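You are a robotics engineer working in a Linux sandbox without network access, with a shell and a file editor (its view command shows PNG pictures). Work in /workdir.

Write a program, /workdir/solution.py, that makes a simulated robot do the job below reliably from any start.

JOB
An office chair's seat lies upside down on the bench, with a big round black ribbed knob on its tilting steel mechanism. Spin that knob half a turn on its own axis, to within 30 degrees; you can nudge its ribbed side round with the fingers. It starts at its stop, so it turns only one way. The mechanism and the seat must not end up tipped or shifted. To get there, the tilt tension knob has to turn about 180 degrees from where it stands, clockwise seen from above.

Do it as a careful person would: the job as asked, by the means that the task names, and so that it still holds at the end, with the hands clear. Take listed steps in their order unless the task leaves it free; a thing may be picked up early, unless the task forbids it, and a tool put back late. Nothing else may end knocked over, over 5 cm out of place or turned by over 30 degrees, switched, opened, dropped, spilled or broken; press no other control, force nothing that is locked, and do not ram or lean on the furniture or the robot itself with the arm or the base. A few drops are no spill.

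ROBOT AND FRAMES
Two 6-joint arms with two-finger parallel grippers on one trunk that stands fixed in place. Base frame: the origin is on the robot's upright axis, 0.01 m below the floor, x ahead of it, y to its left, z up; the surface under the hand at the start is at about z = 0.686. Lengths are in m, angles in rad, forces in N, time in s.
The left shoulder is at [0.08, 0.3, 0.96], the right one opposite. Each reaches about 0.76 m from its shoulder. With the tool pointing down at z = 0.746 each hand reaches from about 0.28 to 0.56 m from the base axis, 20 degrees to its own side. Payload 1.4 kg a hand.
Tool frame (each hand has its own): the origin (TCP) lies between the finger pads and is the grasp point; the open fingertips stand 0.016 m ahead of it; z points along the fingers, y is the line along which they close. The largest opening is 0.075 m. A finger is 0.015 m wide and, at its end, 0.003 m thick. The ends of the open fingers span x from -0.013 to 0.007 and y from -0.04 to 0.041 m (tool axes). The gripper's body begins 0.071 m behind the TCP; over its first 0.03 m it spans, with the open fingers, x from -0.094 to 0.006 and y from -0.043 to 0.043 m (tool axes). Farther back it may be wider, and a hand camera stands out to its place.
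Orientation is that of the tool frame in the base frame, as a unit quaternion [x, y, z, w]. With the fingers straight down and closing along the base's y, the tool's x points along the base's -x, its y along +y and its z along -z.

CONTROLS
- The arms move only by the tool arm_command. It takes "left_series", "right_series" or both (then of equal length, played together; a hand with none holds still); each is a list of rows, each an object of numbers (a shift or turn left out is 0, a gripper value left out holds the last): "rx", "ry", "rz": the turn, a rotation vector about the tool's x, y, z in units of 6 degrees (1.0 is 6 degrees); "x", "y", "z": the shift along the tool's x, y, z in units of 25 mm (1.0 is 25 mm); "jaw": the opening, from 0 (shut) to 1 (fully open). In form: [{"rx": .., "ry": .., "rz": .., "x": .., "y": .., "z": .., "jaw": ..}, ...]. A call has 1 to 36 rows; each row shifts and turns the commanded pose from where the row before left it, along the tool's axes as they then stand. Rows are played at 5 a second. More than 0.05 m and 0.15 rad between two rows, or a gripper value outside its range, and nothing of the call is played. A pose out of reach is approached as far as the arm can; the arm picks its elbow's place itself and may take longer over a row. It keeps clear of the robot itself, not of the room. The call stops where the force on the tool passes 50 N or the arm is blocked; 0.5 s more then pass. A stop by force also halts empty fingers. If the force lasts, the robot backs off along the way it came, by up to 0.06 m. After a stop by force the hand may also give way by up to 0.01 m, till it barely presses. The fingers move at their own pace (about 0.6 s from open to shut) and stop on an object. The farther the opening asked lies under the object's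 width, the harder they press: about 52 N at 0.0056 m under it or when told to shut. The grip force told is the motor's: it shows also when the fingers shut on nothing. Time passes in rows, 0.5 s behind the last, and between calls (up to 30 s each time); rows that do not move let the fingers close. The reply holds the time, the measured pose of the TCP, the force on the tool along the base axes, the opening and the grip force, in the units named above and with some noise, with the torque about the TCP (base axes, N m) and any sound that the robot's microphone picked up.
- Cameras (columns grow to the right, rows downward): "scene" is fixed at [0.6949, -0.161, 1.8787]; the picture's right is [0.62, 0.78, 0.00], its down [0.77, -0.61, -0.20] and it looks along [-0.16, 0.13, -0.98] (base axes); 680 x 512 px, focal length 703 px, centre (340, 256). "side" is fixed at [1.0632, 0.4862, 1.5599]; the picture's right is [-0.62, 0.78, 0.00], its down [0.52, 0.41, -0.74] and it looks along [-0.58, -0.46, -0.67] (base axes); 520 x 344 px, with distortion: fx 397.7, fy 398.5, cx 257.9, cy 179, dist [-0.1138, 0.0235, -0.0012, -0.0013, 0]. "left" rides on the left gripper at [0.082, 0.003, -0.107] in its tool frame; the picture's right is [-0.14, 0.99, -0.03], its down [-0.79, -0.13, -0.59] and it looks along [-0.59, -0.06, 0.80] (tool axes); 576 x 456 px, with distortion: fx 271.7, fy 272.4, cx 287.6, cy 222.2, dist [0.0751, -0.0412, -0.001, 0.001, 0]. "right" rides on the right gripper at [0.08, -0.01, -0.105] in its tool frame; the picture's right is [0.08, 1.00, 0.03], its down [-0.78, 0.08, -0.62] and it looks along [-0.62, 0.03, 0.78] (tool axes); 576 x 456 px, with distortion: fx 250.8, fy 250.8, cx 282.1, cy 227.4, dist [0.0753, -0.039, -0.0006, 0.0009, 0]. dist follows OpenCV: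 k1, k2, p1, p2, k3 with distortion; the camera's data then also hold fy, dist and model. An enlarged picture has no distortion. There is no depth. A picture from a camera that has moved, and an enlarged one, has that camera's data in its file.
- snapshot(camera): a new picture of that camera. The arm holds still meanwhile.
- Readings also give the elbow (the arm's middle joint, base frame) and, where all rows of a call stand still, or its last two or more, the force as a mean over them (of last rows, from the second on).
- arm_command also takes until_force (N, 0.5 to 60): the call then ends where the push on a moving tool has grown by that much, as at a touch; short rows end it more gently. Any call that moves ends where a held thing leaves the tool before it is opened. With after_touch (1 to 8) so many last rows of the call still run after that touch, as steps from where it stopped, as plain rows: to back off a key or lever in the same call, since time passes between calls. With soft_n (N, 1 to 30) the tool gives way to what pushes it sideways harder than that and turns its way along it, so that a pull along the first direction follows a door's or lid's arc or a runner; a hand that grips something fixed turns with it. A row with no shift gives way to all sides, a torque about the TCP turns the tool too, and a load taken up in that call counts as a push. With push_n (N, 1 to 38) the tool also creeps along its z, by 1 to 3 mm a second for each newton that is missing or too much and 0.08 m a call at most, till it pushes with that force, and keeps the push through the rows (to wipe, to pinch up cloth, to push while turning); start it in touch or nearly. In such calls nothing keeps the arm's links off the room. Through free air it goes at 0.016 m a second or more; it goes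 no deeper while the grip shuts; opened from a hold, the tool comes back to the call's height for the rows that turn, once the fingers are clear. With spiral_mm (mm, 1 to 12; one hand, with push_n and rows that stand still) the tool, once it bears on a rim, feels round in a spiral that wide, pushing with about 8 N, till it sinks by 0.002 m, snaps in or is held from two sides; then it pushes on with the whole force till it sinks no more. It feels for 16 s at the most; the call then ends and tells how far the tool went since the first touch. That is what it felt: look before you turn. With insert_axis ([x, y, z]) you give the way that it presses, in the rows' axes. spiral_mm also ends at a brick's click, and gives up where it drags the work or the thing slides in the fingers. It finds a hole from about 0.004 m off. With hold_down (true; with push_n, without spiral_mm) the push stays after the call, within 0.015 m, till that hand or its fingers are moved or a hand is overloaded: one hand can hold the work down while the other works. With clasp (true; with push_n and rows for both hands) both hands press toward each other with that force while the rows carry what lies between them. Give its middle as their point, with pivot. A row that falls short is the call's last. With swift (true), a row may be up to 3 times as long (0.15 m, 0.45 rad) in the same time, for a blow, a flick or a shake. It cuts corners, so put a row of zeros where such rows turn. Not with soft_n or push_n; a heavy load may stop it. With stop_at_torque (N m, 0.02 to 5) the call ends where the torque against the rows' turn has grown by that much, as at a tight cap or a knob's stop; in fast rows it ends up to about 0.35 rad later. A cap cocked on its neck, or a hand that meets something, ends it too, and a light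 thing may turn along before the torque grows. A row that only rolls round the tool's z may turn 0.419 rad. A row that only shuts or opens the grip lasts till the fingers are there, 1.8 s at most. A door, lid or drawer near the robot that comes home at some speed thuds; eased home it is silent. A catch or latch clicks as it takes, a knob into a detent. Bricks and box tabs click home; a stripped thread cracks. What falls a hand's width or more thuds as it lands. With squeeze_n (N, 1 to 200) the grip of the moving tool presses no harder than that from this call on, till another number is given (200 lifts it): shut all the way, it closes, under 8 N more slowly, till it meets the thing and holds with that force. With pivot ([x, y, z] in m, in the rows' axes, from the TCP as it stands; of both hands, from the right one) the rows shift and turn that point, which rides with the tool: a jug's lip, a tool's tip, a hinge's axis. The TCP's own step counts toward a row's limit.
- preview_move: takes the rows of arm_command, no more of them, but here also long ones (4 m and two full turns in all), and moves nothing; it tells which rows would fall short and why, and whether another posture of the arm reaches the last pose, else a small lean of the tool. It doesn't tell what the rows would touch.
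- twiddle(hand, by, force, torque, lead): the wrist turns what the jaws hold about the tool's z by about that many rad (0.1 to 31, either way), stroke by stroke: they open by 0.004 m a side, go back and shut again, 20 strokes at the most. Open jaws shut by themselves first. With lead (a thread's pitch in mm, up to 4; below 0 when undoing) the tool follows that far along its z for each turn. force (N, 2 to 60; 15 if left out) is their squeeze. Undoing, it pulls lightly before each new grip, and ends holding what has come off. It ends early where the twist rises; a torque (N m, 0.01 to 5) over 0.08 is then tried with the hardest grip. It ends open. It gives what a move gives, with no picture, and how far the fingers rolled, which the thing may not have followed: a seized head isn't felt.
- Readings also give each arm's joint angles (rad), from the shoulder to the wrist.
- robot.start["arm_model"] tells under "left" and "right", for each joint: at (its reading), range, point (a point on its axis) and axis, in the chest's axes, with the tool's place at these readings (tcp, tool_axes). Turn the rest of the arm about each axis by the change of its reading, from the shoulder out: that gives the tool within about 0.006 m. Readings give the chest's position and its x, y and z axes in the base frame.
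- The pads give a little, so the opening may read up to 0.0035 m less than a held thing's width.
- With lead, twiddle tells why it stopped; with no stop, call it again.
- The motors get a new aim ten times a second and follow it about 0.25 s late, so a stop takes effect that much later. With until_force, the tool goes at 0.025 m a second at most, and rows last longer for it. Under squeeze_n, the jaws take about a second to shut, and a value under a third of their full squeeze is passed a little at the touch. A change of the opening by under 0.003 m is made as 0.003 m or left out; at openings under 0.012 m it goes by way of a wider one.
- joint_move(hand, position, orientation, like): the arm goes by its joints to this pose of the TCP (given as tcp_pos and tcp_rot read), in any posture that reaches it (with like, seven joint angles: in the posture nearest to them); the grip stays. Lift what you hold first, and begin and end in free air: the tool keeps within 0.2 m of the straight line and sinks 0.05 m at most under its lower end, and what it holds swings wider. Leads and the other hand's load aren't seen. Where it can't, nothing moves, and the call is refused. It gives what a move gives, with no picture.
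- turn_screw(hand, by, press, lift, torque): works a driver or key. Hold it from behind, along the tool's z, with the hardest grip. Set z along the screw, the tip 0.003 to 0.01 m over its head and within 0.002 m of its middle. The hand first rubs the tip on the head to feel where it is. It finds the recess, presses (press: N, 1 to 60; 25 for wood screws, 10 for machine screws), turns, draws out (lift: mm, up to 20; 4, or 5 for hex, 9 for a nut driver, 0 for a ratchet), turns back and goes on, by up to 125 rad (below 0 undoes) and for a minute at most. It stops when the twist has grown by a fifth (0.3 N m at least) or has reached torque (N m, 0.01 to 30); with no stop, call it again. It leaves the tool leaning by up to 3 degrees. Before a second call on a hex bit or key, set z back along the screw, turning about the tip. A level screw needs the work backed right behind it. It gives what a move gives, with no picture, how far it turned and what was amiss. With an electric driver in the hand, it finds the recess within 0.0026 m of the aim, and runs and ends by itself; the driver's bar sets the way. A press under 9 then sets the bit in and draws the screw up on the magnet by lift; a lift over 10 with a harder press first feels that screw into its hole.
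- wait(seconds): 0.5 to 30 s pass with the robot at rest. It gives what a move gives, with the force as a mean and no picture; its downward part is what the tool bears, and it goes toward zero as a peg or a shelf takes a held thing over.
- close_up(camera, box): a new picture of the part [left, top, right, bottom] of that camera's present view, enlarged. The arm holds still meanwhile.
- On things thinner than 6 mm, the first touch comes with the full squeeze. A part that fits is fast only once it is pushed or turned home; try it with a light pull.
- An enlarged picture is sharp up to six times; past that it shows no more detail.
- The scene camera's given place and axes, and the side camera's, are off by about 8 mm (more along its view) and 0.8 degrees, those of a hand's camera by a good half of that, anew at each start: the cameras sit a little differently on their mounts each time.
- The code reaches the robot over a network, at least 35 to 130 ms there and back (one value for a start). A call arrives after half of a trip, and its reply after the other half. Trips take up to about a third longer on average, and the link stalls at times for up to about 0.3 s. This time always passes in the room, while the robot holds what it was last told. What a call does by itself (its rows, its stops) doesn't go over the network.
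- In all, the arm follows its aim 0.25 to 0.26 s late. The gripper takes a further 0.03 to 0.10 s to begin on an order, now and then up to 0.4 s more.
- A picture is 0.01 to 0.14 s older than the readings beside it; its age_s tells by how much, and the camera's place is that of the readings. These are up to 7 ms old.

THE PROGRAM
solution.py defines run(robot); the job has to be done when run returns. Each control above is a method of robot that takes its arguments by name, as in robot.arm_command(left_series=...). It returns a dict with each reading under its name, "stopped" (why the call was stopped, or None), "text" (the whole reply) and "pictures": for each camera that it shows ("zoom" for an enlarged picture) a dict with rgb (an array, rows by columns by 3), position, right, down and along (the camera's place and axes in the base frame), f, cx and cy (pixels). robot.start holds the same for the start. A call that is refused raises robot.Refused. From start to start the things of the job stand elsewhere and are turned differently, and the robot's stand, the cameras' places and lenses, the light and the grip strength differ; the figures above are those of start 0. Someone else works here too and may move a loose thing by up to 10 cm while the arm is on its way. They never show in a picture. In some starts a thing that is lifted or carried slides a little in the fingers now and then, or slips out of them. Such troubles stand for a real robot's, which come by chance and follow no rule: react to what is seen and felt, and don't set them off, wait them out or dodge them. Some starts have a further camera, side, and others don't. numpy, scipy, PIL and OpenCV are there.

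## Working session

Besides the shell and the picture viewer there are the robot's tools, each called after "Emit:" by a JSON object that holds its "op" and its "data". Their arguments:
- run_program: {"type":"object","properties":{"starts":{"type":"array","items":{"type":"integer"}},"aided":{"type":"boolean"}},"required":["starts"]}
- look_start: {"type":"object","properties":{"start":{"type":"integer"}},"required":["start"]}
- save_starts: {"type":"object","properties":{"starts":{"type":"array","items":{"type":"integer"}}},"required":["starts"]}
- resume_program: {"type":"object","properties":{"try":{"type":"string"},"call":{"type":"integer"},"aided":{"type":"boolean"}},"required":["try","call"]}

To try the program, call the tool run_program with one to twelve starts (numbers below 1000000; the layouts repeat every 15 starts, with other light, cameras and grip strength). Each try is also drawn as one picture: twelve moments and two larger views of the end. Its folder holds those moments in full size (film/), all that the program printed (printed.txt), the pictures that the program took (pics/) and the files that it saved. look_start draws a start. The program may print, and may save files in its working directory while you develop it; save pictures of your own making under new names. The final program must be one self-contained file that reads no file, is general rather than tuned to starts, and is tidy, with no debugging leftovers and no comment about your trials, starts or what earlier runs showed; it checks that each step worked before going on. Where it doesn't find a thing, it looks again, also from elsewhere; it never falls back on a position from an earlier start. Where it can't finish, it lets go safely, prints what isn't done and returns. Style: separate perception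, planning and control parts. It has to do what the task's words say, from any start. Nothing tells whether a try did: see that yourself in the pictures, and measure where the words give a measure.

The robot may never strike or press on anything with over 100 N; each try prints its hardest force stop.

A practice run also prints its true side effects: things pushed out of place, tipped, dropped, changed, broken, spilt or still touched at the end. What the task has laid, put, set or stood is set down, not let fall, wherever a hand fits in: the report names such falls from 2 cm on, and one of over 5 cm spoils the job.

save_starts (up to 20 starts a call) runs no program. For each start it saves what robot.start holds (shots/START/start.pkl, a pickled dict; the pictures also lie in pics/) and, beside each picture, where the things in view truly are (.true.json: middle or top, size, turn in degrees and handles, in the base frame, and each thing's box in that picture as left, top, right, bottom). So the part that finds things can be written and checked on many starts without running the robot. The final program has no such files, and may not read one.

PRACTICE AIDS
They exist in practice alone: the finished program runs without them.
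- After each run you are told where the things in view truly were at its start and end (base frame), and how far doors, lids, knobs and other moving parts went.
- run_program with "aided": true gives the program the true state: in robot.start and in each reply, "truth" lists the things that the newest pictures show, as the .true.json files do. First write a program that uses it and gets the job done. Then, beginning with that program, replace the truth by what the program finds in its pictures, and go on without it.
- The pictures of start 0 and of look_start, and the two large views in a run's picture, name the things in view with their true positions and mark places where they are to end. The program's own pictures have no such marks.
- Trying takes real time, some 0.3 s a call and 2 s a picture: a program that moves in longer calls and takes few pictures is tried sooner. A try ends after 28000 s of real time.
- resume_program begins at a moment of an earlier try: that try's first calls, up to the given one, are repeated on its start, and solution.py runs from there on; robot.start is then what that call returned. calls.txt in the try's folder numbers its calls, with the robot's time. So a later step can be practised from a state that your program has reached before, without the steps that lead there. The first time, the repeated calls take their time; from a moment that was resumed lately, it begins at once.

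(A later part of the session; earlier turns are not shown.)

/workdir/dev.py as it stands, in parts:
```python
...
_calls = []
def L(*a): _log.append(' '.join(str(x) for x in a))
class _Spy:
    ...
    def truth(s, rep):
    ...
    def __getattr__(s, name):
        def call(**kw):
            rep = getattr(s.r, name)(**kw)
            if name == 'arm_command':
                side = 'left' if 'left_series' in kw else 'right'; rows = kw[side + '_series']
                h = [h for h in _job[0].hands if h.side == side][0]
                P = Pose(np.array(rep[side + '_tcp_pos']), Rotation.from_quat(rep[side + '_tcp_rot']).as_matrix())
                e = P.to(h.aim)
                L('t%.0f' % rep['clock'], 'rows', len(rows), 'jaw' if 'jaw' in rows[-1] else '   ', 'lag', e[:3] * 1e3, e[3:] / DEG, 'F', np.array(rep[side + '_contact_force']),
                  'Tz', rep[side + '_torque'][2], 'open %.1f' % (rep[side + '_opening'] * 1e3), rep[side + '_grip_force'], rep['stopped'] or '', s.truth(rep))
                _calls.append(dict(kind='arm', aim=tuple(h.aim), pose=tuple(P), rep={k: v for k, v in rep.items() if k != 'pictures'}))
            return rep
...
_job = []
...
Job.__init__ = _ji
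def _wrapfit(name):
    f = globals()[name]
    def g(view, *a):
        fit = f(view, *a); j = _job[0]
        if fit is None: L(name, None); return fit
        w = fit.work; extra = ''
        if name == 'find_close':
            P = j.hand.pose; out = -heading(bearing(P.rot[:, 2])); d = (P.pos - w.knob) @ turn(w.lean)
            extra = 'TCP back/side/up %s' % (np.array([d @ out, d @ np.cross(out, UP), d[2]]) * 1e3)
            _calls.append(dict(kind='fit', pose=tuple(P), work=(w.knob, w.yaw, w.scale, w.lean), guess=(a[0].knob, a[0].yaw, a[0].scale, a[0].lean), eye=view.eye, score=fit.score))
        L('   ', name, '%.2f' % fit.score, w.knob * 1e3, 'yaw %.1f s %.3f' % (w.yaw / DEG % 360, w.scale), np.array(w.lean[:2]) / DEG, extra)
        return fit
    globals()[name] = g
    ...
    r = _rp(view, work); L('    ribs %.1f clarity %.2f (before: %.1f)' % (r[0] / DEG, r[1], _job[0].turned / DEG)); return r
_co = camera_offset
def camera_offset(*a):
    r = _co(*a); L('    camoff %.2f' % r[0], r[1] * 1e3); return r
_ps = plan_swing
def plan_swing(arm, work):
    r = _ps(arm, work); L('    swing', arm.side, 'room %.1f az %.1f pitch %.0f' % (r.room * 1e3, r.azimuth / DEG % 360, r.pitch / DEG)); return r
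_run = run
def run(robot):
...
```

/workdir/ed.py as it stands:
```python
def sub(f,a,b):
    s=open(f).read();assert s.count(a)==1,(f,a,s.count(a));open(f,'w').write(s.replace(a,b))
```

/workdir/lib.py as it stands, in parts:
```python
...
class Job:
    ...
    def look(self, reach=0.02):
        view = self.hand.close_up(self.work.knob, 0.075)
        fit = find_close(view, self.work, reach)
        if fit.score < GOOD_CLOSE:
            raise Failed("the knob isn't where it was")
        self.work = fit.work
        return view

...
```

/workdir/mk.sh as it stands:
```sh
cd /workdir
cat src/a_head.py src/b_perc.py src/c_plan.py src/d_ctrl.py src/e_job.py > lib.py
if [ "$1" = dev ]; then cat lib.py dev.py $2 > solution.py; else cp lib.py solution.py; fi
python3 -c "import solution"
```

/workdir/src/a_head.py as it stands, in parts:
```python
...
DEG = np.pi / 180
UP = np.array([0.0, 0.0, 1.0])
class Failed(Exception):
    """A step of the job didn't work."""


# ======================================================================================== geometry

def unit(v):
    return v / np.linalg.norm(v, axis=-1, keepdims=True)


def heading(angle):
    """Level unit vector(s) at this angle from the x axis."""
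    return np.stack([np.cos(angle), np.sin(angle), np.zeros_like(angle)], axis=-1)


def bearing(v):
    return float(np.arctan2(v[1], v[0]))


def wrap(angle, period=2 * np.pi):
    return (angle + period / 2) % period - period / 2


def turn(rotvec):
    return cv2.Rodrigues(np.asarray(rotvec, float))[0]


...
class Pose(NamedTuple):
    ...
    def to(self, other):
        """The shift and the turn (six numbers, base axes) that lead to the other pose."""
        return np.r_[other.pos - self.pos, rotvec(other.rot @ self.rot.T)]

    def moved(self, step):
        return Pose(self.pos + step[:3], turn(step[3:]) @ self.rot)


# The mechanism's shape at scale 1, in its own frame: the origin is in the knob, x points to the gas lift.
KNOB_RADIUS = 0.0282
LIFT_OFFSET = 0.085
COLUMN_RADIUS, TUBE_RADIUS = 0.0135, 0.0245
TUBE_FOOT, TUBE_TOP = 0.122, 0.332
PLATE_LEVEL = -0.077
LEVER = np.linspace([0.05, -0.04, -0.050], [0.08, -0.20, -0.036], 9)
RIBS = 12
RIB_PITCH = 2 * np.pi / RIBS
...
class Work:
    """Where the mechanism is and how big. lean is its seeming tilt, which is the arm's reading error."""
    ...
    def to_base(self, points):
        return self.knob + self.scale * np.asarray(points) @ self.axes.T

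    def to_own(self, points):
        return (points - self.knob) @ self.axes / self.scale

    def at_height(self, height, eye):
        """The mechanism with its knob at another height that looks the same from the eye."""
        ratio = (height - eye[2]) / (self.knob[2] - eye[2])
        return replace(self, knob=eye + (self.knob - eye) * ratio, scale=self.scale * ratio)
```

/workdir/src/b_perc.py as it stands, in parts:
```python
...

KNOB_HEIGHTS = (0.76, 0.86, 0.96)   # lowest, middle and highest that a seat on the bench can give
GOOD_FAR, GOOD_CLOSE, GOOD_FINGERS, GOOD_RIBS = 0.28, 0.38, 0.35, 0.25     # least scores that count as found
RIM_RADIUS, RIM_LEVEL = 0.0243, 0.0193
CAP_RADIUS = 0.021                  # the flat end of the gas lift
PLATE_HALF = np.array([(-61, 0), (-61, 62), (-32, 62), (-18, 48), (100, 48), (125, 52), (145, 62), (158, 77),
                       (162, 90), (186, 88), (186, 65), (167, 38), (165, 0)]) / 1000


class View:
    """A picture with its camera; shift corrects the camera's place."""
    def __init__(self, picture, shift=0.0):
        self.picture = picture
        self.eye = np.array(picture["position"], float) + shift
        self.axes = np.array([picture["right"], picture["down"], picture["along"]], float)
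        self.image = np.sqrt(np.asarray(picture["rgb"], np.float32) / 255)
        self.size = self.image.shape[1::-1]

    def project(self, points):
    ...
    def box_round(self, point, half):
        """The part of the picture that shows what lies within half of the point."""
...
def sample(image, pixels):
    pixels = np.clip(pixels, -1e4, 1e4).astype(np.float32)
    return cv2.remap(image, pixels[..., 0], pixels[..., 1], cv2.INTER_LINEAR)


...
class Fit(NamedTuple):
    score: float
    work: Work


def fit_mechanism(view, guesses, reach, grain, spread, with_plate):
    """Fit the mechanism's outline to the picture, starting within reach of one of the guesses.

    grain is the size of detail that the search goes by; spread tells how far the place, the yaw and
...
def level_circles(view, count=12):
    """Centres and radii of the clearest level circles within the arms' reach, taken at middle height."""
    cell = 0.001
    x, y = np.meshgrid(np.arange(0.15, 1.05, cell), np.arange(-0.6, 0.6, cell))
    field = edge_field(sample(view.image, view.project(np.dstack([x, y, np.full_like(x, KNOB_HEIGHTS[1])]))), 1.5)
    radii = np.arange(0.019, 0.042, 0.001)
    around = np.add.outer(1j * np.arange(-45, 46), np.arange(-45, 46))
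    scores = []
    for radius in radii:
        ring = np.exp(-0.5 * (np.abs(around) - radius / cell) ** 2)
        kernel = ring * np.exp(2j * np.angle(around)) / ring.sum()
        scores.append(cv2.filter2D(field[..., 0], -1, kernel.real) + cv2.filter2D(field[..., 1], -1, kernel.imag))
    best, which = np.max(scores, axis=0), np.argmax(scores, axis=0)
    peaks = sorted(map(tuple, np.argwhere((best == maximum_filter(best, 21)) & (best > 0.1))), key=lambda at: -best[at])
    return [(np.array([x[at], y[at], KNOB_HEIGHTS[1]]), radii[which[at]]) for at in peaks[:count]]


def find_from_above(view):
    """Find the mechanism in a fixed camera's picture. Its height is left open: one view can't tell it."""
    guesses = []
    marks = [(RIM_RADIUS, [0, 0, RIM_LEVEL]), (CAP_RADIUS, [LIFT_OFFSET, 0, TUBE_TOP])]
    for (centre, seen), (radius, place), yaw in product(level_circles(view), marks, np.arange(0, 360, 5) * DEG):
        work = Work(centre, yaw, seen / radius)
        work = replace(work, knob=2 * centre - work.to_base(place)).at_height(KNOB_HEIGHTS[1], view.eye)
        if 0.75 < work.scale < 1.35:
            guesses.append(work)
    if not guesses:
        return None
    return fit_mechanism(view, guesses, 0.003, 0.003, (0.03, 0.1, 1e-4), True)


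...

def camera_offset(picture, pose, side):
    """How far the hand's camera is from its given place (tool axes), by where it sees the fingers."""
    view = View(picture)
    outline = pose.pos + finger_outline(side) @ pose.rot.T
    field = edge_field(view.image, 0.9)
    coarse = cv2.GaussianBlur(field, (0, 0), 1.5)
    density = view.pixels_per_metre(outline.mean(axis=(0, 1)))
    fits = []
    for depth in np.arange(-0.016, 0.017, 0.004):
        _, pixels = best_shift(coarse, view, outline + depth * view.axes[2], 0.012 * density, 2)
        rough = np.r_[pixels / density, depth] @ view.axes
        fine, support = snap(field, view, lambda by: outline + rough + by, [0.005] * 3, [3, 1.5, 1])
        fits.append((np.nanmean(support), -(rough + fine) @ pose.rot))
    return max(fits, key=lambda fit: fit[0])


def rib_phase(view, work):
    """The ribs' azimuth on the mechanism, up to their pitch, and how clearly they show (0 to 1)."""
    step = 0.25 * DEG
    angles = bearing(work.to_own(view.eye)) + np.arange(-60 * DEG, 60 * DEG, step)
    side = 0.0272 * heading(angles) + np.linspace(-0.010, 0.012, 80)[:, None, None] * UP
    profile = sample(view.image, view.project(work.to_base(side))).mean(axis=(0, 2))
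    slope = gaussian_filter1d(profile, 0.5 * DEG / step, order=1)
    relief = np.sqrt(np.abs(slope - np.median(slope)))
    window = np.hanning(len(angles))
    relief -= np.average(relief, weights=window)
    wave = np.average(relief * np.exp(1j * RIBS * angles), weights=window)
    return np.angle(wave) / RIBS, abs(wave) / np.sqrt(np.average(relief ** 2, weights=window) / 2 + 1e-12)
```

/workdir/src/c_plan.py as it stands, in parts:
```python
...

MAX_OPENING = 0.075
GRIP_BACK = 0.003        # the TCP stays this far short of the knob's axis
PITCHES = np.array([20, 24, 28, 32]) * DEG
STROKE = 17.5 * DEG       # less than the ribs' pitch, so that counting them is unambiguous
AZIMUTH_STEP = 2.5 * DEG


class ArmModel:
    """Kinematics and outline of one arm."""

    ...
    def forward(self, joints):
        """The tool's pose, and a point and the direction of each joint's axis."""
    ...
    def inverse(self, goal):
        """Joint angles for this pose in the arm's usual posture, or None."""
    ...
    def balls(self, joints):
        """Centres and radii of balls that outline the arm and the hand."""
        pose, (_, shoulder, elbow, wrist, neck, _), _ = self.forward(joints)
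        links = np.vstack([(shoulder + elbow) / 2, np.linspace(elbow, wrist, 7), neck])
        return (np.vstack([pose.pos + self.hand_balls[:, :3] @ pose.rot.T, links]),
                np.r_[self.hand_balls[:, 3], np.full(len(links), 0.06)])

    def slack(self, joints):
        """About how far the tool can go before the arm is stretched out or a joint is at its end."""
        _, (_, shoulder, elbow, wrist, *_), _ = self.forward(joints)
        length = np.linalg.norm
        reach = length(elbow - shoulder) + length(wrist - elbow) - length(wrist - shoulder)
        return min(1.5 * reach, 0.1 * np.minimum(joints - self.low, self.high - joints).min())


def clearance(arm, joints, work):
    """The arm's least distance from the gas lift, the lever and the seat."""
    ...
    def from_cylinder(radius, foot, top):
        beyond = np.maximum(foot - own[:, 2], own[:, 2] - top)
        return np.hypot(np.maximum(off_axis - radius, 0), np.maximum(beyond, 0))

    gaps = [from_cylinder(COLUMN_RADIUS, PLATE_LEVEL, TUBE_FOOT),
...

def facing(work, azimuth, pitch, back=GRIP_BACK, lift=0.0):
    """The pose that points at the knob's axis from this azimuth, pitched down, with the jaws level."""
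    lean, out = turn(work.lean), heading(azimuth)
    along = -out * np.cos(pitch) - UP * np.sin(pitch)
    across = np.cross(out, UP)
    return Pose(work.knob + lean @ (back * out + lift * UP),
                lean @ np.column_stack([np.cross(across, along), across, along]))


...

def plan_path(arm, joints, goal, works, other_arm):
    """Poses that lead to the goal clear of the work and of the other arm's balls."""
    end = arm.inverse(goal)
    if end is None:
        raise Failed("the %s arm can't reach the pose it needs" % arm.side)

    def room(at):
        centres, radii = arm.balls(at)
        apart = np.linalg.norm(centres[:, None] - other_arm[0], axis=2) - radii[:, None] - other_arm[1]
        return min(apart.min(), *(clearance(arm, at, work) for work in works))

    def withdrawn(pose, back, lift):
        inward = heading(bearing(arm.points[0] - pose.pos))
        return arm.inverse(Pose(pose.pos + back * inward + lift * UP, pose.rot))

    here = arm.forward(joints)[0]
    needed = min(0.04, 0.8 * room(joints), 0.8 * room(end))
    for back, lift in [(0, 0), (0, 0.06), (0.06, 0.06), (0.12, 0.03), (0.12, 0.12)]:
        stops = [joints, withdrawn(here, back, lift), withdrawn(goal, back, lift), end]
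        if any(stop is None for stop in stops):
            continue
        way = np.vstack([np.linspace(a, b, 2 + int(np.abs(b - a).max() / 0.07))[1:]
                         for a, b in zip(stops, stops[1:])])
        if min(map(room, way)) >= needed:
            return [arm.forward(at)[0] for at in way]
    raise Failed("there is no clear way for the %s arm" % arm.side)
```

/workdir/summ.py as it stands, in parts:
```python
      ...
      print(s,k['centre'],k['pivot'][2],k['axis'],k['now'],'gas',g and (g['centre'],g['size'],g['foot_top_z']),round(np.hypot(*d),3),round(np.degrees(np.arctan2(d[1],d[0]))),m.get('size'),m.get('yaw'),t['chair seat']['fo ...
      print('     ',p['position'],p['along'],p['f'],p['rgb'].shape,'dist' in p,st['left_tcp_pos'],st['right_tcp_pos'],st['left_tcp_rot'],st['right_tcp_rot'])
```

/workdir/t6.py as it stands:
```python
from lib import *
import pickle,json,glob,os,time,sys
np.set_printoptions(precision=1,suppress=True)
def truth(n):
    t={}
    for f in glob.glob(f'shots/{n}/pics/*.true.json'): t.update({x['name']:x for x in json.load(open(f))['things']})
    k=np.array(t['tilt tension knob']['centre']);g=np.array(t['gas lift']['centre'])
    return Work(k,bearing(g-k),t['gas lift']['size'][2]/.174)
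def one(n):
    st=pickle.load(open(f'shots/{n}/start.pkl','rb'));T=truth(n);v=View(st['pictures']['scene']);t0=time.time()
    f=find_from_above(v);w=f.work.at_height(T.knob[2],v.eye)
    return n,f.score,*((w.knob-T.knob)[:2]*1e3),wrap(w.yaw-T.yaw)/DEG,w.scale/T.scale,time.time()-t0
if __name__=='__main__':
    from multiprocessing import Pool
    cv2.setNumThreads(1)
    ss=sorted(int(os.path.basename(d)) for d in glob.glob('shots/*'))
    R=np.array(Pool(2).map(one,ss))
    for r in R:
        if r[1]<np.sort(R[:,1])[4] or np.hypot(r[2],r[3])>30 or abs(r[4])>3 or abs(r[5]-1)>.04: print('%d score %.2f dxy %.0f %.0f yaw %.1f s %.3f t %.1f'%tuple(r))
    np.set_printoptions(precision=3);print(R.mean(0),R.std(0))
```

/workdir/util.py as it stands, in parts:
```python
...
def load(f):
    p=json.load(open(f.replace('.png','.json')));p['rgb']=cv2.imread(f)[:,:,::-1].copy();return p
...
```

```bash
cd /workdir && python3 - <<'EOF'
from ed import sub
P='src/b_perc.py'
sub(P,'''KNOB_HEIGHTS = (0.76, 0.86, 0.96)   # lowest, middle and highest that a seat on the bench can give
GOOD_FAR, GOOD_CLOSE, GOOD_FINGERS, GOOD_RIBS = 0.28, 0.38, 0.35, 0.25     # least scores that count as found
RIM_RADIUS, RIM_LEVEL = 0.0243, 0.0193
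CAP_RADIUS = 0.021                  # the flat end of the gas lift
PLATE_HALF = np.array([(-61, 0), (-61, 62), (-32, 62), (-18, 48), (100, 48), (125, 52), (145, 62), (158, 77),
                       (162, 90), (186, 88), (186, 65), (167, 38), (165, 0)]) / 1000
''','''LOWEST, MIDDLE, HIGHEST = 0.74, 0.86, 0.98     # the heights at which the knob is sought
SMALLEST, LARGEST = 0.85, 1.22                 # the scales at which it is sought
GOOD_FAR, GOOD_LOOKOUT, GOOD_CLOSE, GOOD_FINGERS, GOOD_RIBS = 0.32, 0.27, 0.34, 0.35, 0.3   # least scores
''')
sub('src/a_head.py','''KNOB_RADIUS = 0.0282
LIFT_OFFSET = 0.085
COLUMN_RADIUS, TUBE_RADIUS = 0.0135, 0.0245
TUBE_FOOT, TUBE_TOP = 0.122, 0.332
PLATE_LEVEL = -0.077
''','''KNOB_RADIUS, OVER_RIBS = 0.0282, 0.0583
RIM_RADIUS, RIM_LEVEL = 0.0243, 0.0193
LIFT_OFFSET = 0.085
COLUMN_RADIUS, TUBE_RADIUS, CAP_RADIUS = 0.0135, 0.0245, 0.021
TUBE_FOOT, TUBE_TOP = 0.122, 0.332
PLATE_LEVEL = -0.077
PLATE_HALF = np.array([(-61, 0), (-61, 62), (-32, 62), (-18, 48), (100, 48), (125, 52), (145, 62), (158, 77),
                       (162, 90), (186, 88), (186, 65), (167, 38), (165, 0)]) / 1000
''')
s=open(P).read().replace('KNOB_HEIGHTS[1]','MIDDLE')
a=s.index('def find_from_above');b=s.index('def camera_offset')
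s=s[:a]+'''class Sighting(NamedTuple):
    """The mechanism as one far view shows it, which leaves its distance open."""
    camera: str
    eye: np.ndarray
    work: Work

    def candidates(self, count):
        """Mechanisms of likely height and size that all look the same in that view."""
        ends = self.eye[2] + (self.work.knob[2] - self.eye[2]) * np.array([LARGEST, SMALLEST]) / self.work.scale
        return [self.work.at_height(z, self.eye) for z in np.linspace(*np.clip(ends, LOWEST, HIGHEST), count)]


def find_from_above(camera, view):
    """Find the mechanism by the round top of its knob or gas lift and the outline that goes with it."""
    guesses = []
    marks = [(RIM_RADIUS, [0, 0, RIM_LEVEL]), (CAP_RADIUS, [LIFT_OFFSET, 0, TUBE_TOP])]
    for (centre, seen), (radius, place), yaw in product(level_circles(view), marks, np.arange(0, 360, 5) * DEG):
        work = Work(centre, yaw, seen / radius)
        work = replace(work, knob=2 * centre - work.to_base(place)).at_height(MIDDLE, view.eye)
        if 0.75 < work.scale < 1.35:
            guesses.append(work)
    work = fit_mechanism(view, guesses, 0.003, 0.003, (0.03, 0.1, 1e-4), True).if_over(GOOD_FAR) if guesses else None
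    return Sighting(camera, view.eye, work) if work else None


def find_from_lookout(view, sighting):
    """Find the mechanism along a sighting's line of sight, which tells its height and so its size."""
    ahead = heading(bearing(sighting.work.knob - view.eye))
    guesses = [replace(work, lean=tuple(ahead * roll * DEG))
               for work, roll in product(sighting.candidates(17), (-4, 0, 4))]
    work = fit_mechanism(view, guesses, 0.05, 0.003, (0.015, 0.06, 0.06), True).if_over(GOOD_LOOKOUT)
    return replace(work, scale=sighting.work.at_height(work.knob[2], sighting.eye).scale) if work else None


def find_close(view, work, reach):
    """Find the knob, within reach of where it is expected, in a close-up from the side."""
    ahead = unit(work.knob - view.eye)
    guesses = [replace(work, knob=work.knob + ahead * farther) for farther in np.linspace(-0.8, 0.8, 5) * reach]
    return fit_mechanism(view, guesses, reach, 0.001, (0.01, 0.02, 0.03), False).if_over(GOOD_CLOSE)


'''+s[b:]
a=s.index('def rib_phase')
s=s[:a]+'''def rib_phase(view, work):
    """The ribs' azimuth on the mechanism, up to their pitch, or None if they don't show clearly."""
    step = 0.25 * DEG
    angles = bearing(work.to_own(view.eye)) + np.arange(-60 * DEG, 60 * DEG, step)
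    side = (KNOB_RADIUS - 0.001) * heading(angles) + np.linspace(-0.012, 0.010, 80)[:, None, None] * UP
    profile = np.log(sample(view.image, view.project(work.to_base(side))).mean(axis=(0, 2)) + 0.02)
    bend = np.gradient(gaussian_filter1d(profile, 0.7 * DEG / step, order=1))
    relief = gaussian_filter1d(np.sqrt(np.abs(bend)), 1 * DEG / step)
    window = np.hanning(len(angles))
    relief -= np.average(relief, weights=window)
    wave = np.average(relief * np.exp(1j * RIBS * angles), weights=window)
    clarity = abs(wave) / np.sqrt(np.average(relief ** 2, weights=window) / 2 + 1e-12)
    return np.angle(wave) / RIBS if clarity > GOOD_RIBS else None
'''
open(P,'w').write(s)
sub(P,'''    score: float
    work: Work

''','''    score: float
    work: Work

    def if_over(self, least):
        return self.work if self.score > least else None

''')

P='src/c_plan.py'
sub(P,'''MAX_OPENING = 0.075
GRIP_BACK = 0.003        # the TCP stays this far short of the knob's axis
PITCHES = np.array([20, 24, 28, 32]) * DEG
STROKE = 17.5 * DEG       # less than the ribs' pitch, so that counting them is unambiguous
AZIMUTH_STEP = 2.5 * DEG
''','''STROKE = 17.5 * DEG       # less than the ribs' pitch, so that counting them is unambiguous
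AZIMUTH_STEP = 2.5 * DEG
PITCHES = np.array([20, 24, 28, 32]) * DEG
LOOKOUTS = [(45 * DEG, 0.16, 0.14), (40 * DEG, 0.20, 0.17), (55 * DEG, 0.13, 0.18)]     # pitch, back, lift
WAY_OUT = [(0.033, 0.0), (0.06, 0.005), (0.10, 0.03)]                                   # back, lift
''')
sub(P,'''        return np.hypot(np.maximum(off_axis - radius, 0), np.maximum(beyond, 0))
''','''        return np.maximum(off_axis - radius, beyond)
''')
s=open(P).read()
a=s.index('def facing(');b=s.index('def plan_path')
s=s[:a]+'''class Stance(NamedTuple):
    """How the hand faces the knob: from this azimuth, pitched down, so far back and up, with level jaws."""
    azimuth: float
    pitch: float
    back: float = 0.003
    lift: float = 0.0

    def pose(self, work):
        lean, out = turn(work.lean), heading(self.azimuth)
        along = -out * np.cos(self.pitch) - UP * np.sin(self.pitch)
        across = np.cross(out, UP)
        return Pose(work.knob + lean @ (self.back * out + self.lift * UP),
                    lean @ np.column_stack([np.cross(across, along), across, along]))

    def swing(self, work, angle):
        """Poses from this one on, clockwise about the knob's axis."""
        return [self._replace(azimuth=self.azimuth - part).pose(work) for part in np.linspace(0, angle, 5)]


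def room_at(arm, pose, works):
    """The smaller of the pose's clearance and the arm's slack there; below 0 if it is out of reach."""
    joints = arm.inverse(pose)
    if joints is None:
        return -1.0
    return min([arm.slack(joints)] + [clearance(arm, joints, work) for work in works])


def azimuths_for(arm, work, step):
    return bearing(arm.points[0] - work.knob) + np.arange(-80 * DEG, 80 * DEG, step)


def plan_grip(arm, work):
    """The grip whose stroke has the most room between the gas lift and the end of the arm's reach, and that room."""
    azimuths = azimuths_for(arm, work, AZIMUTH_STEP)
    span = round(STROKE / AZIMUTH_STEP)
    grips = {}
    for pitch in PITCHES:
        room = [room_at(arm, Stance(azimuth, pitch).pose(work), [work]) for azimuth in azimuths]
        grips.update({Stance(azimuths[i], pitch): min(room[i - span:i + 1]) for i in range(span, len(room))})
    best = max(grips, key=lambda grip: grips[grip] - 0.002 * abs(grip.azimuth - azimuths.mean()))
    return best, grips[best]


def plan_way_in(arm, work, grip):
    """Stances that lead up to the grip, bent aside where the straight way has little room."""
    way = [grip]
    for back, lift in WAY_OUT:
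        options = [Stance(way[0].azimuth + aside * AZIMUTH_STEP, grip.pitch, back, lift)
                   for aside in sorted(range(-4, 5), key=abs)]
        way.insert(0, max(options, key=lambda stance: min(room_at(arm, stance.pose(work), [work]), 0.02)))
    return way[:-1]


def plan_lookout(arm, works, wanted):
    """The pose nearest to the wanted stance that is well clear of all these mechanisms, or None."""
    middle = works[len(works) // 2]
    azimuths = sorted(azimuths_for(arm, middle, 5 * DEG), key=lambda azimuth: abs(wrap(azimuth - wanted.azimuth)))
    poses = (wanted._replace(azimuth=azimuth).pose(middle) for azimuth in azimuths)
    return next((pose for pose in poses if room_at(arm, pose, works) > 0.03), None)


def plan_survey(arm):
    """A pose high before the arm's own shoulder from which its camera overlooks the bench."""
    place = arm.points[0] + [0.26, 0, 0.32]
    return Stance(bearing(place - [0.6, 0, 0]), 66 * DEG, 0.0).pose(Work(place, 0.0, 1.0))


'''+s[b:]
s=s.replace("return min(apart.min(), *(clearance(arm, at, work) for work in works))","return min([apart.min()] + [clearance(arm, at, work) for work in works])")
open(P,'w').write(s)
EOF
cat > src/d_ctrl.py <<'EOF'


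# ========================================================================================= control

FRICTION = np.array([4, 15, 11, 8, 6, 5]) / 1000     # how far each joint trails its command


class Hand:
    """Moves one hand to poses in the base frame, making up for the soft joints, and takes its pictures."""

    def __init__(self, robot, side):
        self.robot, self.side = robot, side
        self.model = ArmModel(robot.start, side)
        self.reading = robot.start
        self.home = self.pose
        self.home_view = View(robot.start["pictures"][side])
        self.aim = self.pose                # the commanded pose, which the rows go on from
        self.camera_offset = np.zeros(3)

    def read(self, name):
        return np.array(self.reading["%s_%s" % (self.side, name)], float)

    @property
    def pose(self):
        return Pose(self.read("tcp_pos"), Rotation.from_quat(self.read("tcp_rot")).as_matrix())

    @property
    def joints(self):
        return self.read("joint angles")[self.model.used]

    def distance_to(self, pose):
        return np.linalg.norm(pose.pos - self.pose.pos)

    def _send(self, rows, **options):
        self.reading = self.robot.arm_command(**{self.side + "_series": rows}, **options)
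        if self.reading["stopped"]:
            self.aim = self.pose
            raise Failed("the %s hand was stopped: %s" % (self.side, self.reading["stopped"]))

    def _beyond(self, start, goal):
        """The pose to command so that each joint, coming from the start, gets to the goal despite its friction."""
        first, last = self.model.inverse(start), self.model.inverse(goal)
        if first is None or last is None:
            return goal
        return self.model.forward(last + np.clip(3 * (last - first), -FRICTION, FRICTION))[0]

    def follow(self, poses, shift=0.008, twist=0.026):
        """Go through the poses, by at most this shift and twist a row."""
        rows, aims = [], [self.aim]
        for start, goal in zip([self.pose] + poses, poses):
            step = aims[-1].to(self._beyond(start, goal))
            count = 1 + int(max(np.linalg.norm(step[:3]) / shift, np.linalg.norm(step[3:]) / twist))
            for _ in range(count):
                own = np.r_[step[:3] @ aims[-1].rot / 0.025, step[3:] @ aims[-1].rot / (6 * DEG)] / count
                rows.append(dict(zip(("x", "y", "z", "rx", "ry", "rz"), own.tolist())))
                aims.append(aims[-1].moved(step / count))
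        for first in range(0, len(rows), 36):
            self._send(rows[first:first + 36])
            self.aim = aims[min(first + 36, len(rows))]
        if self.distance_to(poses[-1]) > 0.04:
            raise Failed("the %s hand didn't get where it was sent" % self.side)

    def travel(self, path):
        self.follow(path, shift=0.03, twist=0.12)

    def shut(self, force):
        """Shut the fingers; returns the width of what they hold."""
        self._send([{"jaw": 0.0}], squeeze_n=force)
        return float(self.read("opening"))

    def open(self):
        for _ in range(3):
            self._send([{"jaw": 1.0}])
            if self.read("opening") > 0.072:
                return
        raise Failed("the %s hand doesn't open" % self.side)

    def snapshot(self):
        """A view from the hand's camera. The open fingers in it tell where the camera really sits."""
        picture = self.robot.snapshot(camera=self.side)["pictures"][self.side]
        score, offset = camera_offset(picture, self.pose, self.side)
        if score > GOOD_FINGERS:
            self.camera_offset = offset
        return View(picture, self.pose.rot @ self.camera_offset)

    def close_up(self, point, half):
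        """An enlarged view of what lies within half of the point."""
        own = (point - self.pose.pos) @ self.pose.rot - self.camera_offset
        box = self.home_view.box_round(self.home.pos + self.home.rot @ own, half)
        picture = self.robot.close_up(camera=self.side, box=box)["pictures"]["zoom"]
        return View(picture, self.pose.rot @ self.camera_offset)
EOF
cat > src/e_job.py <<'EOF'


# ============================================================================================= job

GOAL = 180 * DEG
CLOSE_ENOUGH, ACCEPTED = 4 * DEG, 20 * DEG      # where the strokes end, and what passes once the hand is off
LIGHT_SQUEEZE, FIRM_SQUEEZE = 22, 40
ATTEMPTS, MOST_STROKES, MOST_SLIPS = 4, 30, 4


class Job:
    """The steps of the job, and what is known so far."""

    def __init__(self, robot):
        self.robot = robot
        self.hands = [Hand(robot, side) for side in ("left", "right")]
        self.fixed_cameras = [camera for camera in ("scene", "side") if camera in robot.start["pictures"]]
        self.hand = None            # the hand that is away from home
        self.obstacles = []         # the mechanism, in each place where it may be
        self.way_out = []           # the stances by which the hand backs off the knob
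        self.sighting = self.work = self.grip = None
        self.phase = None           # of the ribs, when they were last counted
        self.turned = 0.0           # how far the knob had turned by then
        self.swung = 0.0            # how far the hand has swung with the knob since then

    def attempt(self):
        try:
            self.survey()
            self.locate()
            self.approach()
            self.ratchet()
            self.back_off()
            self.count_ribs()
            if abs(self.turned - GOAL) > ACCEPTED:
                raise Failed("the knob didn't stay at half a turn")
        finally:
            self.withdraw()

    def go(self, goal):
        other = next(hand for hand in self.hands if hand is not self.hand)
        self.hand.travel(plan_path(self.hand.model, self.hand.joints, goal, self.obstacles,
                                   other.model.balls(other.joints)))

    def sight(self, camera):
        """Look for the mechanism with a fixed camera."""
        if camera not in self.fixed_cameras:
            return None
        return find_from_above(camera, View(self.robot.snapshot(camera=camera)["pictures"][camera]))

    def sightings(self):
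        """Look with each fixed camera, then with each hand's camera from high up."""
        yield from map(self.sight, self.fixed_cameras)
        for hand in self.hands:
            self.hand = hand
            self.go(plan_survey(hand.model))
            view = hand.snapshot()
            self.go(hand.home)
            yield find_from_above(hand.side, view)

    def survey(self):
        sighting = next(filter(None, self.sightings()), None)
        if sighting is None:
            raise Failed("no camera shows the mechanism")
        self.sighting, self.obstacles = sighting, sighting.candidates(3)

    def locate(self):
        """Choose a hand and find the knob's height with its camera, from a safe distance."""
        plans = [(*plan_grip(hand.model, work), hand) for hand in self.hands for work in self.obstacles]
        grip, _, self.hand = max(plans, key=lambda plan: plan[1])
        self.hand.open()
        for lookout in LOOKOUTS:
            pose = plan_lookout(self.hand.model, self.obstacles, Stance(grip.azimuth, *lookout))
            if pose is None:
                continue
            self.go(pose)
            self.sighting = self.sight(self.sighting.camera) or self.sighting     # it may have been moved meanwhile
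            self.obstacles = self.sighting.candidates(3)
            work = find_from_lookout(self.hand.snapshot(), self.sighting)
            if work:
                self.work, self.obstacles = work, [work]
                return
        self.fixed_cameras.reverse()        # the next attempt begins with another view
        raise Failed("the hand's camera doesn't find the mechanism")

    def look(self):
        """Find the knob anew in a close-up, since the arm's reading errors change as it moves."""
        for half, reach in [(0.075, 0.025), (0.11, 0.05)]:
            view = self.hand.close_up(self.work.knob, half)
            work = find_close(view, self.work, reach)
            if work:
                self.work, self.obstacles = work, [work]
                return view
        raise Failed("the knob isn't where it was")

    def line_up(self, stance, within=0.0045):
        """Correct the hand's place by its camera until it is at the stance; returns the last view."""
        view = self.look()
        for _ in range(3):
            if self.hand.distance_to(stance.pose(self.work)) < within:
                break
            self.hand.follow([stance.pose(self.work)])
            view = self.look()
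        if self.hand.distance_to(stance.pose(self.work)) > 3 * within:
            raise Failed("the hand can't be lined up with the knob")
        return view

    def plan(self):
        self.grip, room = plan_grip(self.hand.model, self.work)
        if room <= 0:
            raise Failed("there is no room to turn the knob")
        return plan_way_in(self.hand.model, self.work, self.grip)

    def approach(self):
        """Bring the open fingers round the knob, step by step."""
        self.go(self.plan()[0].pose(self.work))
        self.look()
        outermost, *nearer = self.plan()
        self.way_out = [outermost]
        for stance in nearer:
            self.hand.follow([stance.pose(self.work)])
            self.line_up(stance, within=0.003 + 0.1 * stance.back)
            self.way_out.insert(0, stance)
        self.hand.follow([self.grip.pose(self.work)])
        self.count_ribs(self.line_up(self.grip))

    def count_ribs(self, view=None):
        """Add what the knob has turned since the last count, and return that."""
        phase = rib_phase(view or self.look(), self.work)
        if phase is None:
            phase = rib_phase(self.hand.close_up(self.work.knob, 0.045), self.work)
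        if phase is None:
            raise Failed("the knob's ribs don't show")
        gain = 0.0 if self.phase is None else self.swung / 2 + wrap(self.phase - phase - self.swung / 2, RIB_PITCH)
        self.phase, self.turned, self.swung = phase, self.turned + gain, 0.0
        return gain

    def stroke(self, angle, squeeze):
        """Grip the knob, swing clockwise, let go and swing back; returns how far the knob followed."""
        scale = self.hand.shut(squeeze) / OVER_RIBS
        if abs(scale / self.work.scale - 1) > 0.15:
            raise Failed("the fingers didn't shut on the knob")
        swing = self.grip.swing(self.work, angle)
        self.swung += angle
        self.hand.follow(swing[1:])
        self.hand.open()
        self.hand.follow(swing[-2::-1])
        self.work = replace(self.work, scale=0.7 * self.work.scale + 0.3 * scale)
        return self.count_ribs(self.line_up(self.grip))

    def ratchet(self):
        """Work the knob round to the goal, with a firmer grip once the fingers have slipped."""
        squeeze, slips = LIGHT_SQUEEZE, 0
        for _ in range(MOST_STROKES):
            if self.turned > GOAL - CLOSE_ENOUGH:
                return
            angle = min(STROKE, GOAL - self.turned + CLOSE_ENOUGH / 2)
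            slips = slips + 1 if self.stroke(angle, squeeze) < angle / 2 else 0
            if slips == MOST_SLIPS:
                break
            if slips:
                squeeze = (squeeze + FIRM_SQUEEZE) / 2
        raise Stuck("the knob doesn't follow the fingers")

    def back_off(self):
        if self.way_out:
            self.hand.open()
            self.hand.follow([stance.pose(self.work) for stance in self.way_out])
            self.way_out = []

    def withdraw(self):
        """Let go and bring the hand home, from wherever it is."""
        if self.hand:
            try:
                self.back_off()
                self.go(self.hand.home)
            except (Failed, self.robot.Refused) as trouble:
                raise Stuck("the %s hand isn't home: %s" % (self.hand.side, trouble)) from trouble
            self.hand = None

    def check_in_place(self):
        """Tell whether the mechanism lies as it did before the hand went to it."""
        after = self.sight(self.sighting.camera)
        if after is None:
            return "No fixed camera shows whether the mechanism stayed in place."
        old, new = (seen.work.at_height(self.work.knob[2], seen.eye) for seen in (self.sighting, after))
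        shift, twist = np.linalg.norm(new.knob - old.knob), abs(wrap(new.yaw - old.yaw))
        if shift > 0.008 or twist > 4 * DEG:
            return "Not as asked: the mechanism has moved by %.0f mm and %.0f degrees." % (1000 * shift, twist / DEG)
        return "The mechanism stayed in place."


def run(robot):
    job = Job(robot)
    for attempt in range(1, ATTEMPTS + 1):
        try:
            job.attempt()
        except (Failed, robot.Refused) as trouble:
            print("Attempt %d ended: %s." % (attempt, trouble))
            if isinstance(trouble, Stuck):
                break
        else:
            print("The knob is turned by %.0f degrees clockwise." % (job.turned / DEG), job.check_in_place())
            return
    print("Not finished: the knob is turned by %.0f of %.0f degrees." % (job.turned / DEG, GOAL / DEG))
EOF
python3 - <<'EOF'
from ed import sub
sub('/workdir/src/a_head.py','''    """A step of the job didn't work."""

''','''    """A step of the job didn't work."""


class Stuck(Failed):
    """A step didn't work, and trying again could do harm."""

''')
s=open('/workdir/dev.py').read()
a=s.index('def _wrapfit');b=s.index('_co = camera_offset')
s=s[:a]+'''_fm = fit_mechanism
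def fit_mechanism(view, guesses, reach, grain, spread, plate):
    fit = _fm(view, guesses, reach, grain, spread, plate); j = _job[0]; w = fit.work; extra = ''
    name = 'close' if not plate else 'above' if reach < .01 else 'lookout'
    if name == 'close':
        P = j.hand.pose; out = -heading(bearing(P.rot[:, 2])); d = (P.pos - w.knob) @ turn(w.lean)
        extra = 'TCP back/side/up %s' % (np.array([d @ out, d @ np.cross(out, UP), d[2]]) * 1e3)
        _calls.append(dict(kind='fit', pose=tuple(P), work=(w.knob, w.yaw, w.scale, w.lean), eye=view.eye, score=fit.score))
    L('   ', name, '%.2f' % fit.score, w.knob * 1e3, 'yaw %.1f s %.3f' % (w.yaw / DEG % 360, w.scale), np.array(w.lean[:2]) / DEG, extra)
    return fit
_rp = rib_phase
def rib_phase(view, work):
    global GOOD_RIBS
    r = _rp(view, work); keep = GOOD_RIBS; lo, hi = 0, 1
    for _ in range(6):
        GOOD_RIBS = (lo + hi) / 2
        if _rp(view, work) is None: hi = GOOD_RIBS
        else: lo = GOOD_RIBS
    GOOD_RIBS = keep
    L('    ribs %s clarity %.2f (before: %.1f)' % (r and round(r / DEG, 1), lo, _job[0].turned / DEG)); return r
'''+s[b:]
a=s.index('_ps = plan_swing');b=s.index('_run = run')
s=s[:a]+'''_ps = plan_grip
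def plan_grip(arm, work):
    r = _ps(arm, work); L('    grip', arm.side, 'room %.1f az %.1f pitch %.0f' % (r[1] * 1e3, r[0].azimuth / DEG % 360, r[0].pitch / DEG)); return r
'''+s[b:]
s=s.replace("e = P.to(h.aim)","""aim = h.aim
                for r in rows:
                    aim = Pose(aim.pos + aim.rot @ [.025 * r.get(k, 0) for k in 'xyz'], aim.rot @ turn([6 * DEG * r.get('r' + k, 0) for k in 'xyz']))
                e = P.to(aim)""").replace("aim=tuple(h.aim)","aim=tuple(aim)")
open('/workdir/dev.py','w').write(s)
EOF
sh mk.sh dev
cat > t14.py <<'EOF'
# planner check on all saved starts, with disturbed estimates
from t6 import *
def one(n):
    st=pickle.load(open(f'shots/{n}/start.pkl','rb'));T=truth(n);rng=np.random.default_rng(n)
    eye=np.array(st['pictures']['scene']['position']);arms=[ArmModel(st,s) for s in ('left','right')]
    S=Sighting('scene',eye,replace(T,knob=T.knob+rng.normal(0,.01,3)).at_height(.86,eye));obs=S.candidates(3);t0=time.time()
    plans=[(*plan_grip(a,w),a) for a in arms for w in obs];t1=time.time()-t0
    g,_,a=max(plans,key=lambda p:p[1]);o=[b for b in arms if b is not a][0];ob=o.balls(o.rest)
    out='%3d %s t%.0f rooms %s'%(n,a.side,t1,np.array([p[1]*1e3 for p in plans]).round().astype(int))
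    lo=[plan_lookout(a,obs,Stance(g.azimuth,*l)) for l in LOOKOUTS];out+=' lo '+''.join('-' if l is None else '+' for l in lo)
    try:
        l=[x for x in lo if x][0];plan_path(a,a.rest,l,obs,ob)
        W=Work(T.knob+rng.normal(0,.008,3),T.yaw+rng.normal(0,.03),T.scale*rng.normal(1,.015),(*rng.normal(0,3*DEG,2),0))
        g,room=plan_grip(a,W);way=plan_way_in(a,W,g);out+=' room %.0f p%.0f az %s %s'%(room*1e3,g.pitch/DEG,np.array([s.azimuth/DEG%360 for s in way+[g]]).round().astype(int),np.array([room_at(a,s.pose(W),[W])*1e3 for s in way]).round().astype(int))
        plan_path(a,a.inverse(l),way[0].pose(W),[W],ob);plan_path(a,a.inverse(way[0].pose(W)),a.tool,[W],ob)
        out+=' survey '+' '.join('%.0f'%(room_at(b,plan_survey(b),[T])*1e3) for b in arms)
    except Exception as e: out+=' FAIL '+str(e)
    return out
if __name__=='__main__':
    from multiprocessing import Pool
    cv2.setNumThreads(1)
    ss=sorted(int(os.path.basename(d)) for d in glob.glob('shots/*'))
    open('t14.txt','w').write('\n'.join(Pool(2).map(one,ss))+'\n')
EOF
OMP_NUM_THREADS=1 OPENBLAS_NUM_THREADS=1 python3 t14.py; head -16 t14.txt; grep -c . t14.txt; grep -E 'FAIL|room (-|[0-7] )|left' t14.txt
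```

```text
  0 right t3 rooms [ -6 -11 -11  26  14   6] lo +++ room 16 p20 az [251 251 251 261] [46 21 16] survey -1000 -1000
  1 right t4 rooms [-11 -11  -9  16   6  -2] lo ++- room 14 p24 az [262 262 262 270] [42 22 17] survey -1000 -1000
  2 right t5 rooms [ -9 -12 -10  20  16   6] lo ++- room 19 p20 az [247 247 247 254] [49 24 19] survey -1000 -1000
  3 right t4 rooms [-45 -45 -47  28  24  15] lo ++- room 21 p24 az [251 254 254 254] [29 27 28] FAIL there is no clear way for the right arm
  4 right t4 rooms [-17 -14 -12  26  20  13] lo ++- room 17 p20 az [238 238 238 248] [47 22 17] survey -1000 -1000
  5 right t3 rooms [ -5  -8 -10  18  11   4] lo +++ room 9 p24 az [262 262 262 272] [45 20 15] survey -1000 -1000
  6 right t4 rooms [ -2  -9 -10  12   7   3] lo ++- room 13 p20 az [241 241 251 261] [43 18 13] survey -1000 -1000
  7 left t3 rooms [57 50 42 46 39 32] lo +++ room 50 p32 az [134 134 134 134] [80 55 50] survey -1000 -1000
  8 right t4 rooms [-43 -20 -13  31  22  12] lo ++- room 20 p20 az [251 251 251 251] [40 27 22] survey -1000 -1000
  9 right t4 rooms [-19 -13 -11  25  20   9] lo ++- room 15 p20 az [247 247 247 247] [54 29 24] survey -1000 -1000
 10 right t3 rooms [ -6 -12 -12  30  23  15] lo ++- room 21 p20 az [260 260 260 260] [39 26 21] survey -1000 -1000
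 11 right t3 rooms [ -7 -11 -10  27  24  17] lo +++ room 26 p28 az [277 282 284 284] [27 27 27] FAIL there is no clear way for the right arm
 12 right t3 rooms [ -6 -11 -10  18  12   3] lo ++- room 10 p20 az [255 255 258 268] [43 18 13] survey -1000 -1000
 13 right t4 rooms [-30 -12 -14  12   6   3] lo ++- room 10 p24 az [259 259 259 259] [46 21 16] survey -1000 -1000
 14 right t4 rooms [-20 -14 -18  27  23  15] lo ++- room 27 p24 az [265 265 265 265] [22 33 28] survey -1000 -1000
 15 right t3 rooms [ -4 -12 -10  26  17   2] lo +++ room 16 p24 az [259 259 259 259] [48 26 21] survey -1000 -1000
80
  3 right t4 rooms [-45 -45 -47  28  24  15] lo ++- room 21 p24 az [251 254 254 254] [29 27 28] FAIL there is no clear way for the right arm
  7 left t3 rooms [57 50 42 46 39 32] lo +++ room 50 p32 az [134 134 134 134] [80 55 50] survey -1000 -1000
 11 right t3 rooms [ -7 -11 -10  27  24  17] lo +++ room 26 p28 az [277 282 284 284] [27 27 27] FAIL there is no clear way for the right arm
 22 left t3 rooms [62 55 49 46 41 34] lo +++ room 55 p32 az [126 126 126 126] [85 60 55] survey -1000 -1000
 26 right t3 rooms [ -9 -11 -10  25  24  17] lo +++ FAIL there is no clear way for the right arm
 37 left t3 rooms [59 52 44 45 38 32] lo +++ room 49 p32 az [126 126 126 126] [79 54 49] survey -1000 -1000
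 52 left t3 rooms [60 52 45 47 39 33] lo +++ room 51 p32 az [130 130 130 130] [81 56 51] survey -1000 -1000
 67 left t3 rooms [61 53 46 46 39 33] lo +++ room 53 p32 az [128 128 128 128] [83 58 53] survey -1000 -1000
 82 left t3 rooms [56 49 42 46 40 34] lo +++ room 47 p32 az [134 134 134 134] [77 52 47] survey -1000 -1000
 97 left t3 rooms [61 53 46 46 39 33] lo +++ room 50 p32 az [126 126 126 126] [80 55 50] survey -1000 -1000
112 left t3 rooms [62 55 47 45 38 32] lo +++ room 54 p32 az [122 122 122 122] [84 59 54] survey -1000 -1000
127 left t3 rooms [62 55 48 47 41 33] lo +++ room 51 p32 az [129 129 129 129] [82 56 51] survey -1000 -1000
142 left t3 rooms [56 49 42 46 40 33] lo +++ room 48 p32 az [133 133 133 133] [78 53 48] survey -1000 -1000
```

```bash
cd /workdir && python3 - <<'EOF'
from ed import sub
sub('src/c_plan.py','''        options = [Stance(way[0].azimuth + aside * AZIMUTH_STEP, grip.pitch, back, lift)
                   for aside in sorted(range(-4, 5), key=abs)]
        way.insert(0, max(options, key=lambda stance: min(room_at(arm, stance.pose(work), [work]), 0.02)))
''','''        merits = {}
        for aside in AZIMUTH_STEP * np.arange(-4, 5):
            stance = Stance(way[0].azimuth + aside, grip.pitch, back, lift)
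            merits[stance] = min(room_at(arm, stance.pose(work), [work]), 0.02) - 0.03 * abs(aside)
        way.insert(0, max(merits, key=merits.get))
''')
EOF
sh mk.sh dev; cat > t15.py <<'EOF'
from t6 import *
import lib
np.set_printoptions(precision=2,linewidth=200)
def prof(a,q0,goal,works,ob,tag):
    try: plan_path(a,q0,goal,works,ob);return
    except Failed: pass
    q1=a.inverse(goal);way=np.linspace(q0,q1,10)
    print(tag,a.forward(q0)[0].pos,goal.pos,q0,q1)
    for w in works: print('  ',w.knob,'%.2f'%w.scale,[round(clearance(a,q,w)*1e3) for q in way])
for n in (3,11,26):
    st=pickle.load(open(f'shots/{n}/start.pkl','rb'));T=truth(n);rng=np.random.default_rng(n)
    eye=np.array(st['pictures']['scene']['position']);arms=[ArmModel(st,s) for s in ('left','right')]
    S=Sighting('scene',eye,replace(T,knob=T.knob+rng.normal(0,.01,3)).at_height(.86,eye));obs=S.candidates(3)
    plans=[(*plan_grip(a,w),a) for a in arms for w in obs]
    g,_,a=max(plans,key=lambda p:p[1]);o=[b for b in arms if b is not a][0];ob=o.balls(o.rest)
    l=plan_lookout(a,obs,Stance(g.azimuth,*LOOKOUTS[0]));prof(a,a.rest,l,obs,ob,'%d out'%n)
    W=Work(T.knob+rng.normal(0,.008,3),T.yaw+rng.normal(0,.03),T.scale*rng.normal(1,.015),(*rng.normal(0,3*DEG,2),0))
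    g,room=plan_grip(a,W);way=plan_way_in(a,W,g)
    prof(a,a.inverse(l),way[0].pose(W),[W],ob,'%d in'%n);prof(a,a.inverse(way[0].pose(W)),a.tool,[W],ob,'%d home'%n)
for n in range(15):
    st=pickle.load(open(f'shots/{n}/start.pkl','rb'));T=truth(n);print(n,np.array(st['right_tcp_pos']),[round(1e3*clearance(m,m.rest,T)) for m in (ArmModel(st,s) for s in ('left','right'))],end='; ')
print(a.points[0])
for pitch in (45,55,65):
  for dz in (.15,.2,.25,.3,.35):
    r=[]
    for dx in (.15,.2,.25,.3,.35):
        place=a.points[0]+[dx,0,dz];r.append(round(1e3*room_at(a,Stance(bearing(place-[.6,0,0]),pitch*DEG,0.).pose(Work(place,0.,1.)),[])))
    print(pitch,dz,r)
EOF
python3 t15.py
```

```text
3 home [ 0.59 -0.2   0.96] [ 0.4  -0.3   0.88] [-0.05  0.91  0.79  1.11  0.54 -1.01] [-0.01  0.47  1.63  1.04  1.58 -0.01]
   [ 0.61 -0.11  0.92] 1.11 [56, 57, 57, 39, 23, 10, 0, -9, -15, -20]
11 home [ 0.54 -0.16  0.81] [ 0.29 -0.17  1.03] [ 0.02  1.09  1.04  1.1   0.46 -1.79] [0.45 0.13 1.49 1.5  1.57 0.45]
   [ 0.53 -0.06  0.79] 0.95 [57, 100, 80, 56, 37, 25, 23, 31, 41, 50]
26 out [ 0.3  -0.15  1.03] [ 0.48 -0.24  0.97] [0.47 0.17 1.44 1.51 1.57 0.48] [-0.06  0.44  1.42  1.08  0.81 -1.29]
   [ 0.51 -0.11  0.74] 1.01 [34, 28, 23, 23, 27, 37, 51, 69, 91, 114]
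   [ 0.52 -0.08  0.83] 0.93 [46, 47, 50, 50, 54, 62, 76, 93, 114, 137]
   [ 0.53 -0.06  0.91] 0.85 [72, 74, 77, 77, 80, 89, 101, 100, 99, 101]
26 home [ 0.56 -0.15  0.81] [ 0.3  -0.15  1.03] [ 0.03  1.2   0.87  1.13  0.42 -1.59] [0.47 0.17 1.44 1.51 1.57 0.48]
   [ 0.55 -0.05  0.79] 0.95 [55, 96, 72, 49, 36, 35, 44, 48, 60, 83]
0 [ 0.4  -0.3   0.88] [103, 103]; 1 [ 0.3  -0.15  1.03] [130, 137]; 2 [ 0.4  -0.3   0.88] [61, 60]; 3 [ 0.4  -0.3   0.88] [28, 26]; 4 [ 0.4  -0.3   0.88] [53, 50]; 5 [ 0.27 -0.06  1.02] [36, 120]; 6 [ 0.4  -0.3   0.88] [57, 149]; 7 [ 0.4  -0.3   0.89] [45, 32]; 8 [ 0.4  -0.3   0.88] [54, 50]; 9 [ 0.39 -0.3   0.88] [36, 36]; 10 [ 0.39 -0.3   0.88] [30, 29]; 11 [ 0.29 -0.17  1.03] [62, 87]; 12 [ 0.4  -0.3   0.88] [112, 139]; 13 [ 0.28 -0.18  1.03] [279, 166]; 14 [ 0.4  -0.3   0.88] [37, 36]; [ 0.06 -0.3   0.92]
45 0.15 [2, 21, 31, 32, 25]
45 0.2 [-1000, 4, 12, 12, 3]
45 0.25 [-1000, -1000, -1000, -1000, -1000]
45 0.3 [-1000, -1000, -1000, -1000, -1000]
45 0.35 [-1000, -1000, -1000, -1000, -1000]
55 0.15 [5, 16, 22, 22, 15]
55 0.2 [-1000, -1000, 2, 0, -1000]
55 0.25 [-1000, -1000, -1000, -1000, -1000]
55 0.3 [-1000, -1000, -1000, -1000, -1000]
55 0.35 [-1000, -1000, -1000, -1000, -1000]
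65 0.15 [1, 9, 13, 11, 4]
65 0.2 [-1000, -1000, -1000, -1000, -1000]
65 0.25 [-1000, -1000, -1000, -1000, -1000]
65 0.3 [-1000, -1000, -1000, -1000, -1000]
65 0.35 [-1000, -1000, -1000, -1000, -1000]
```

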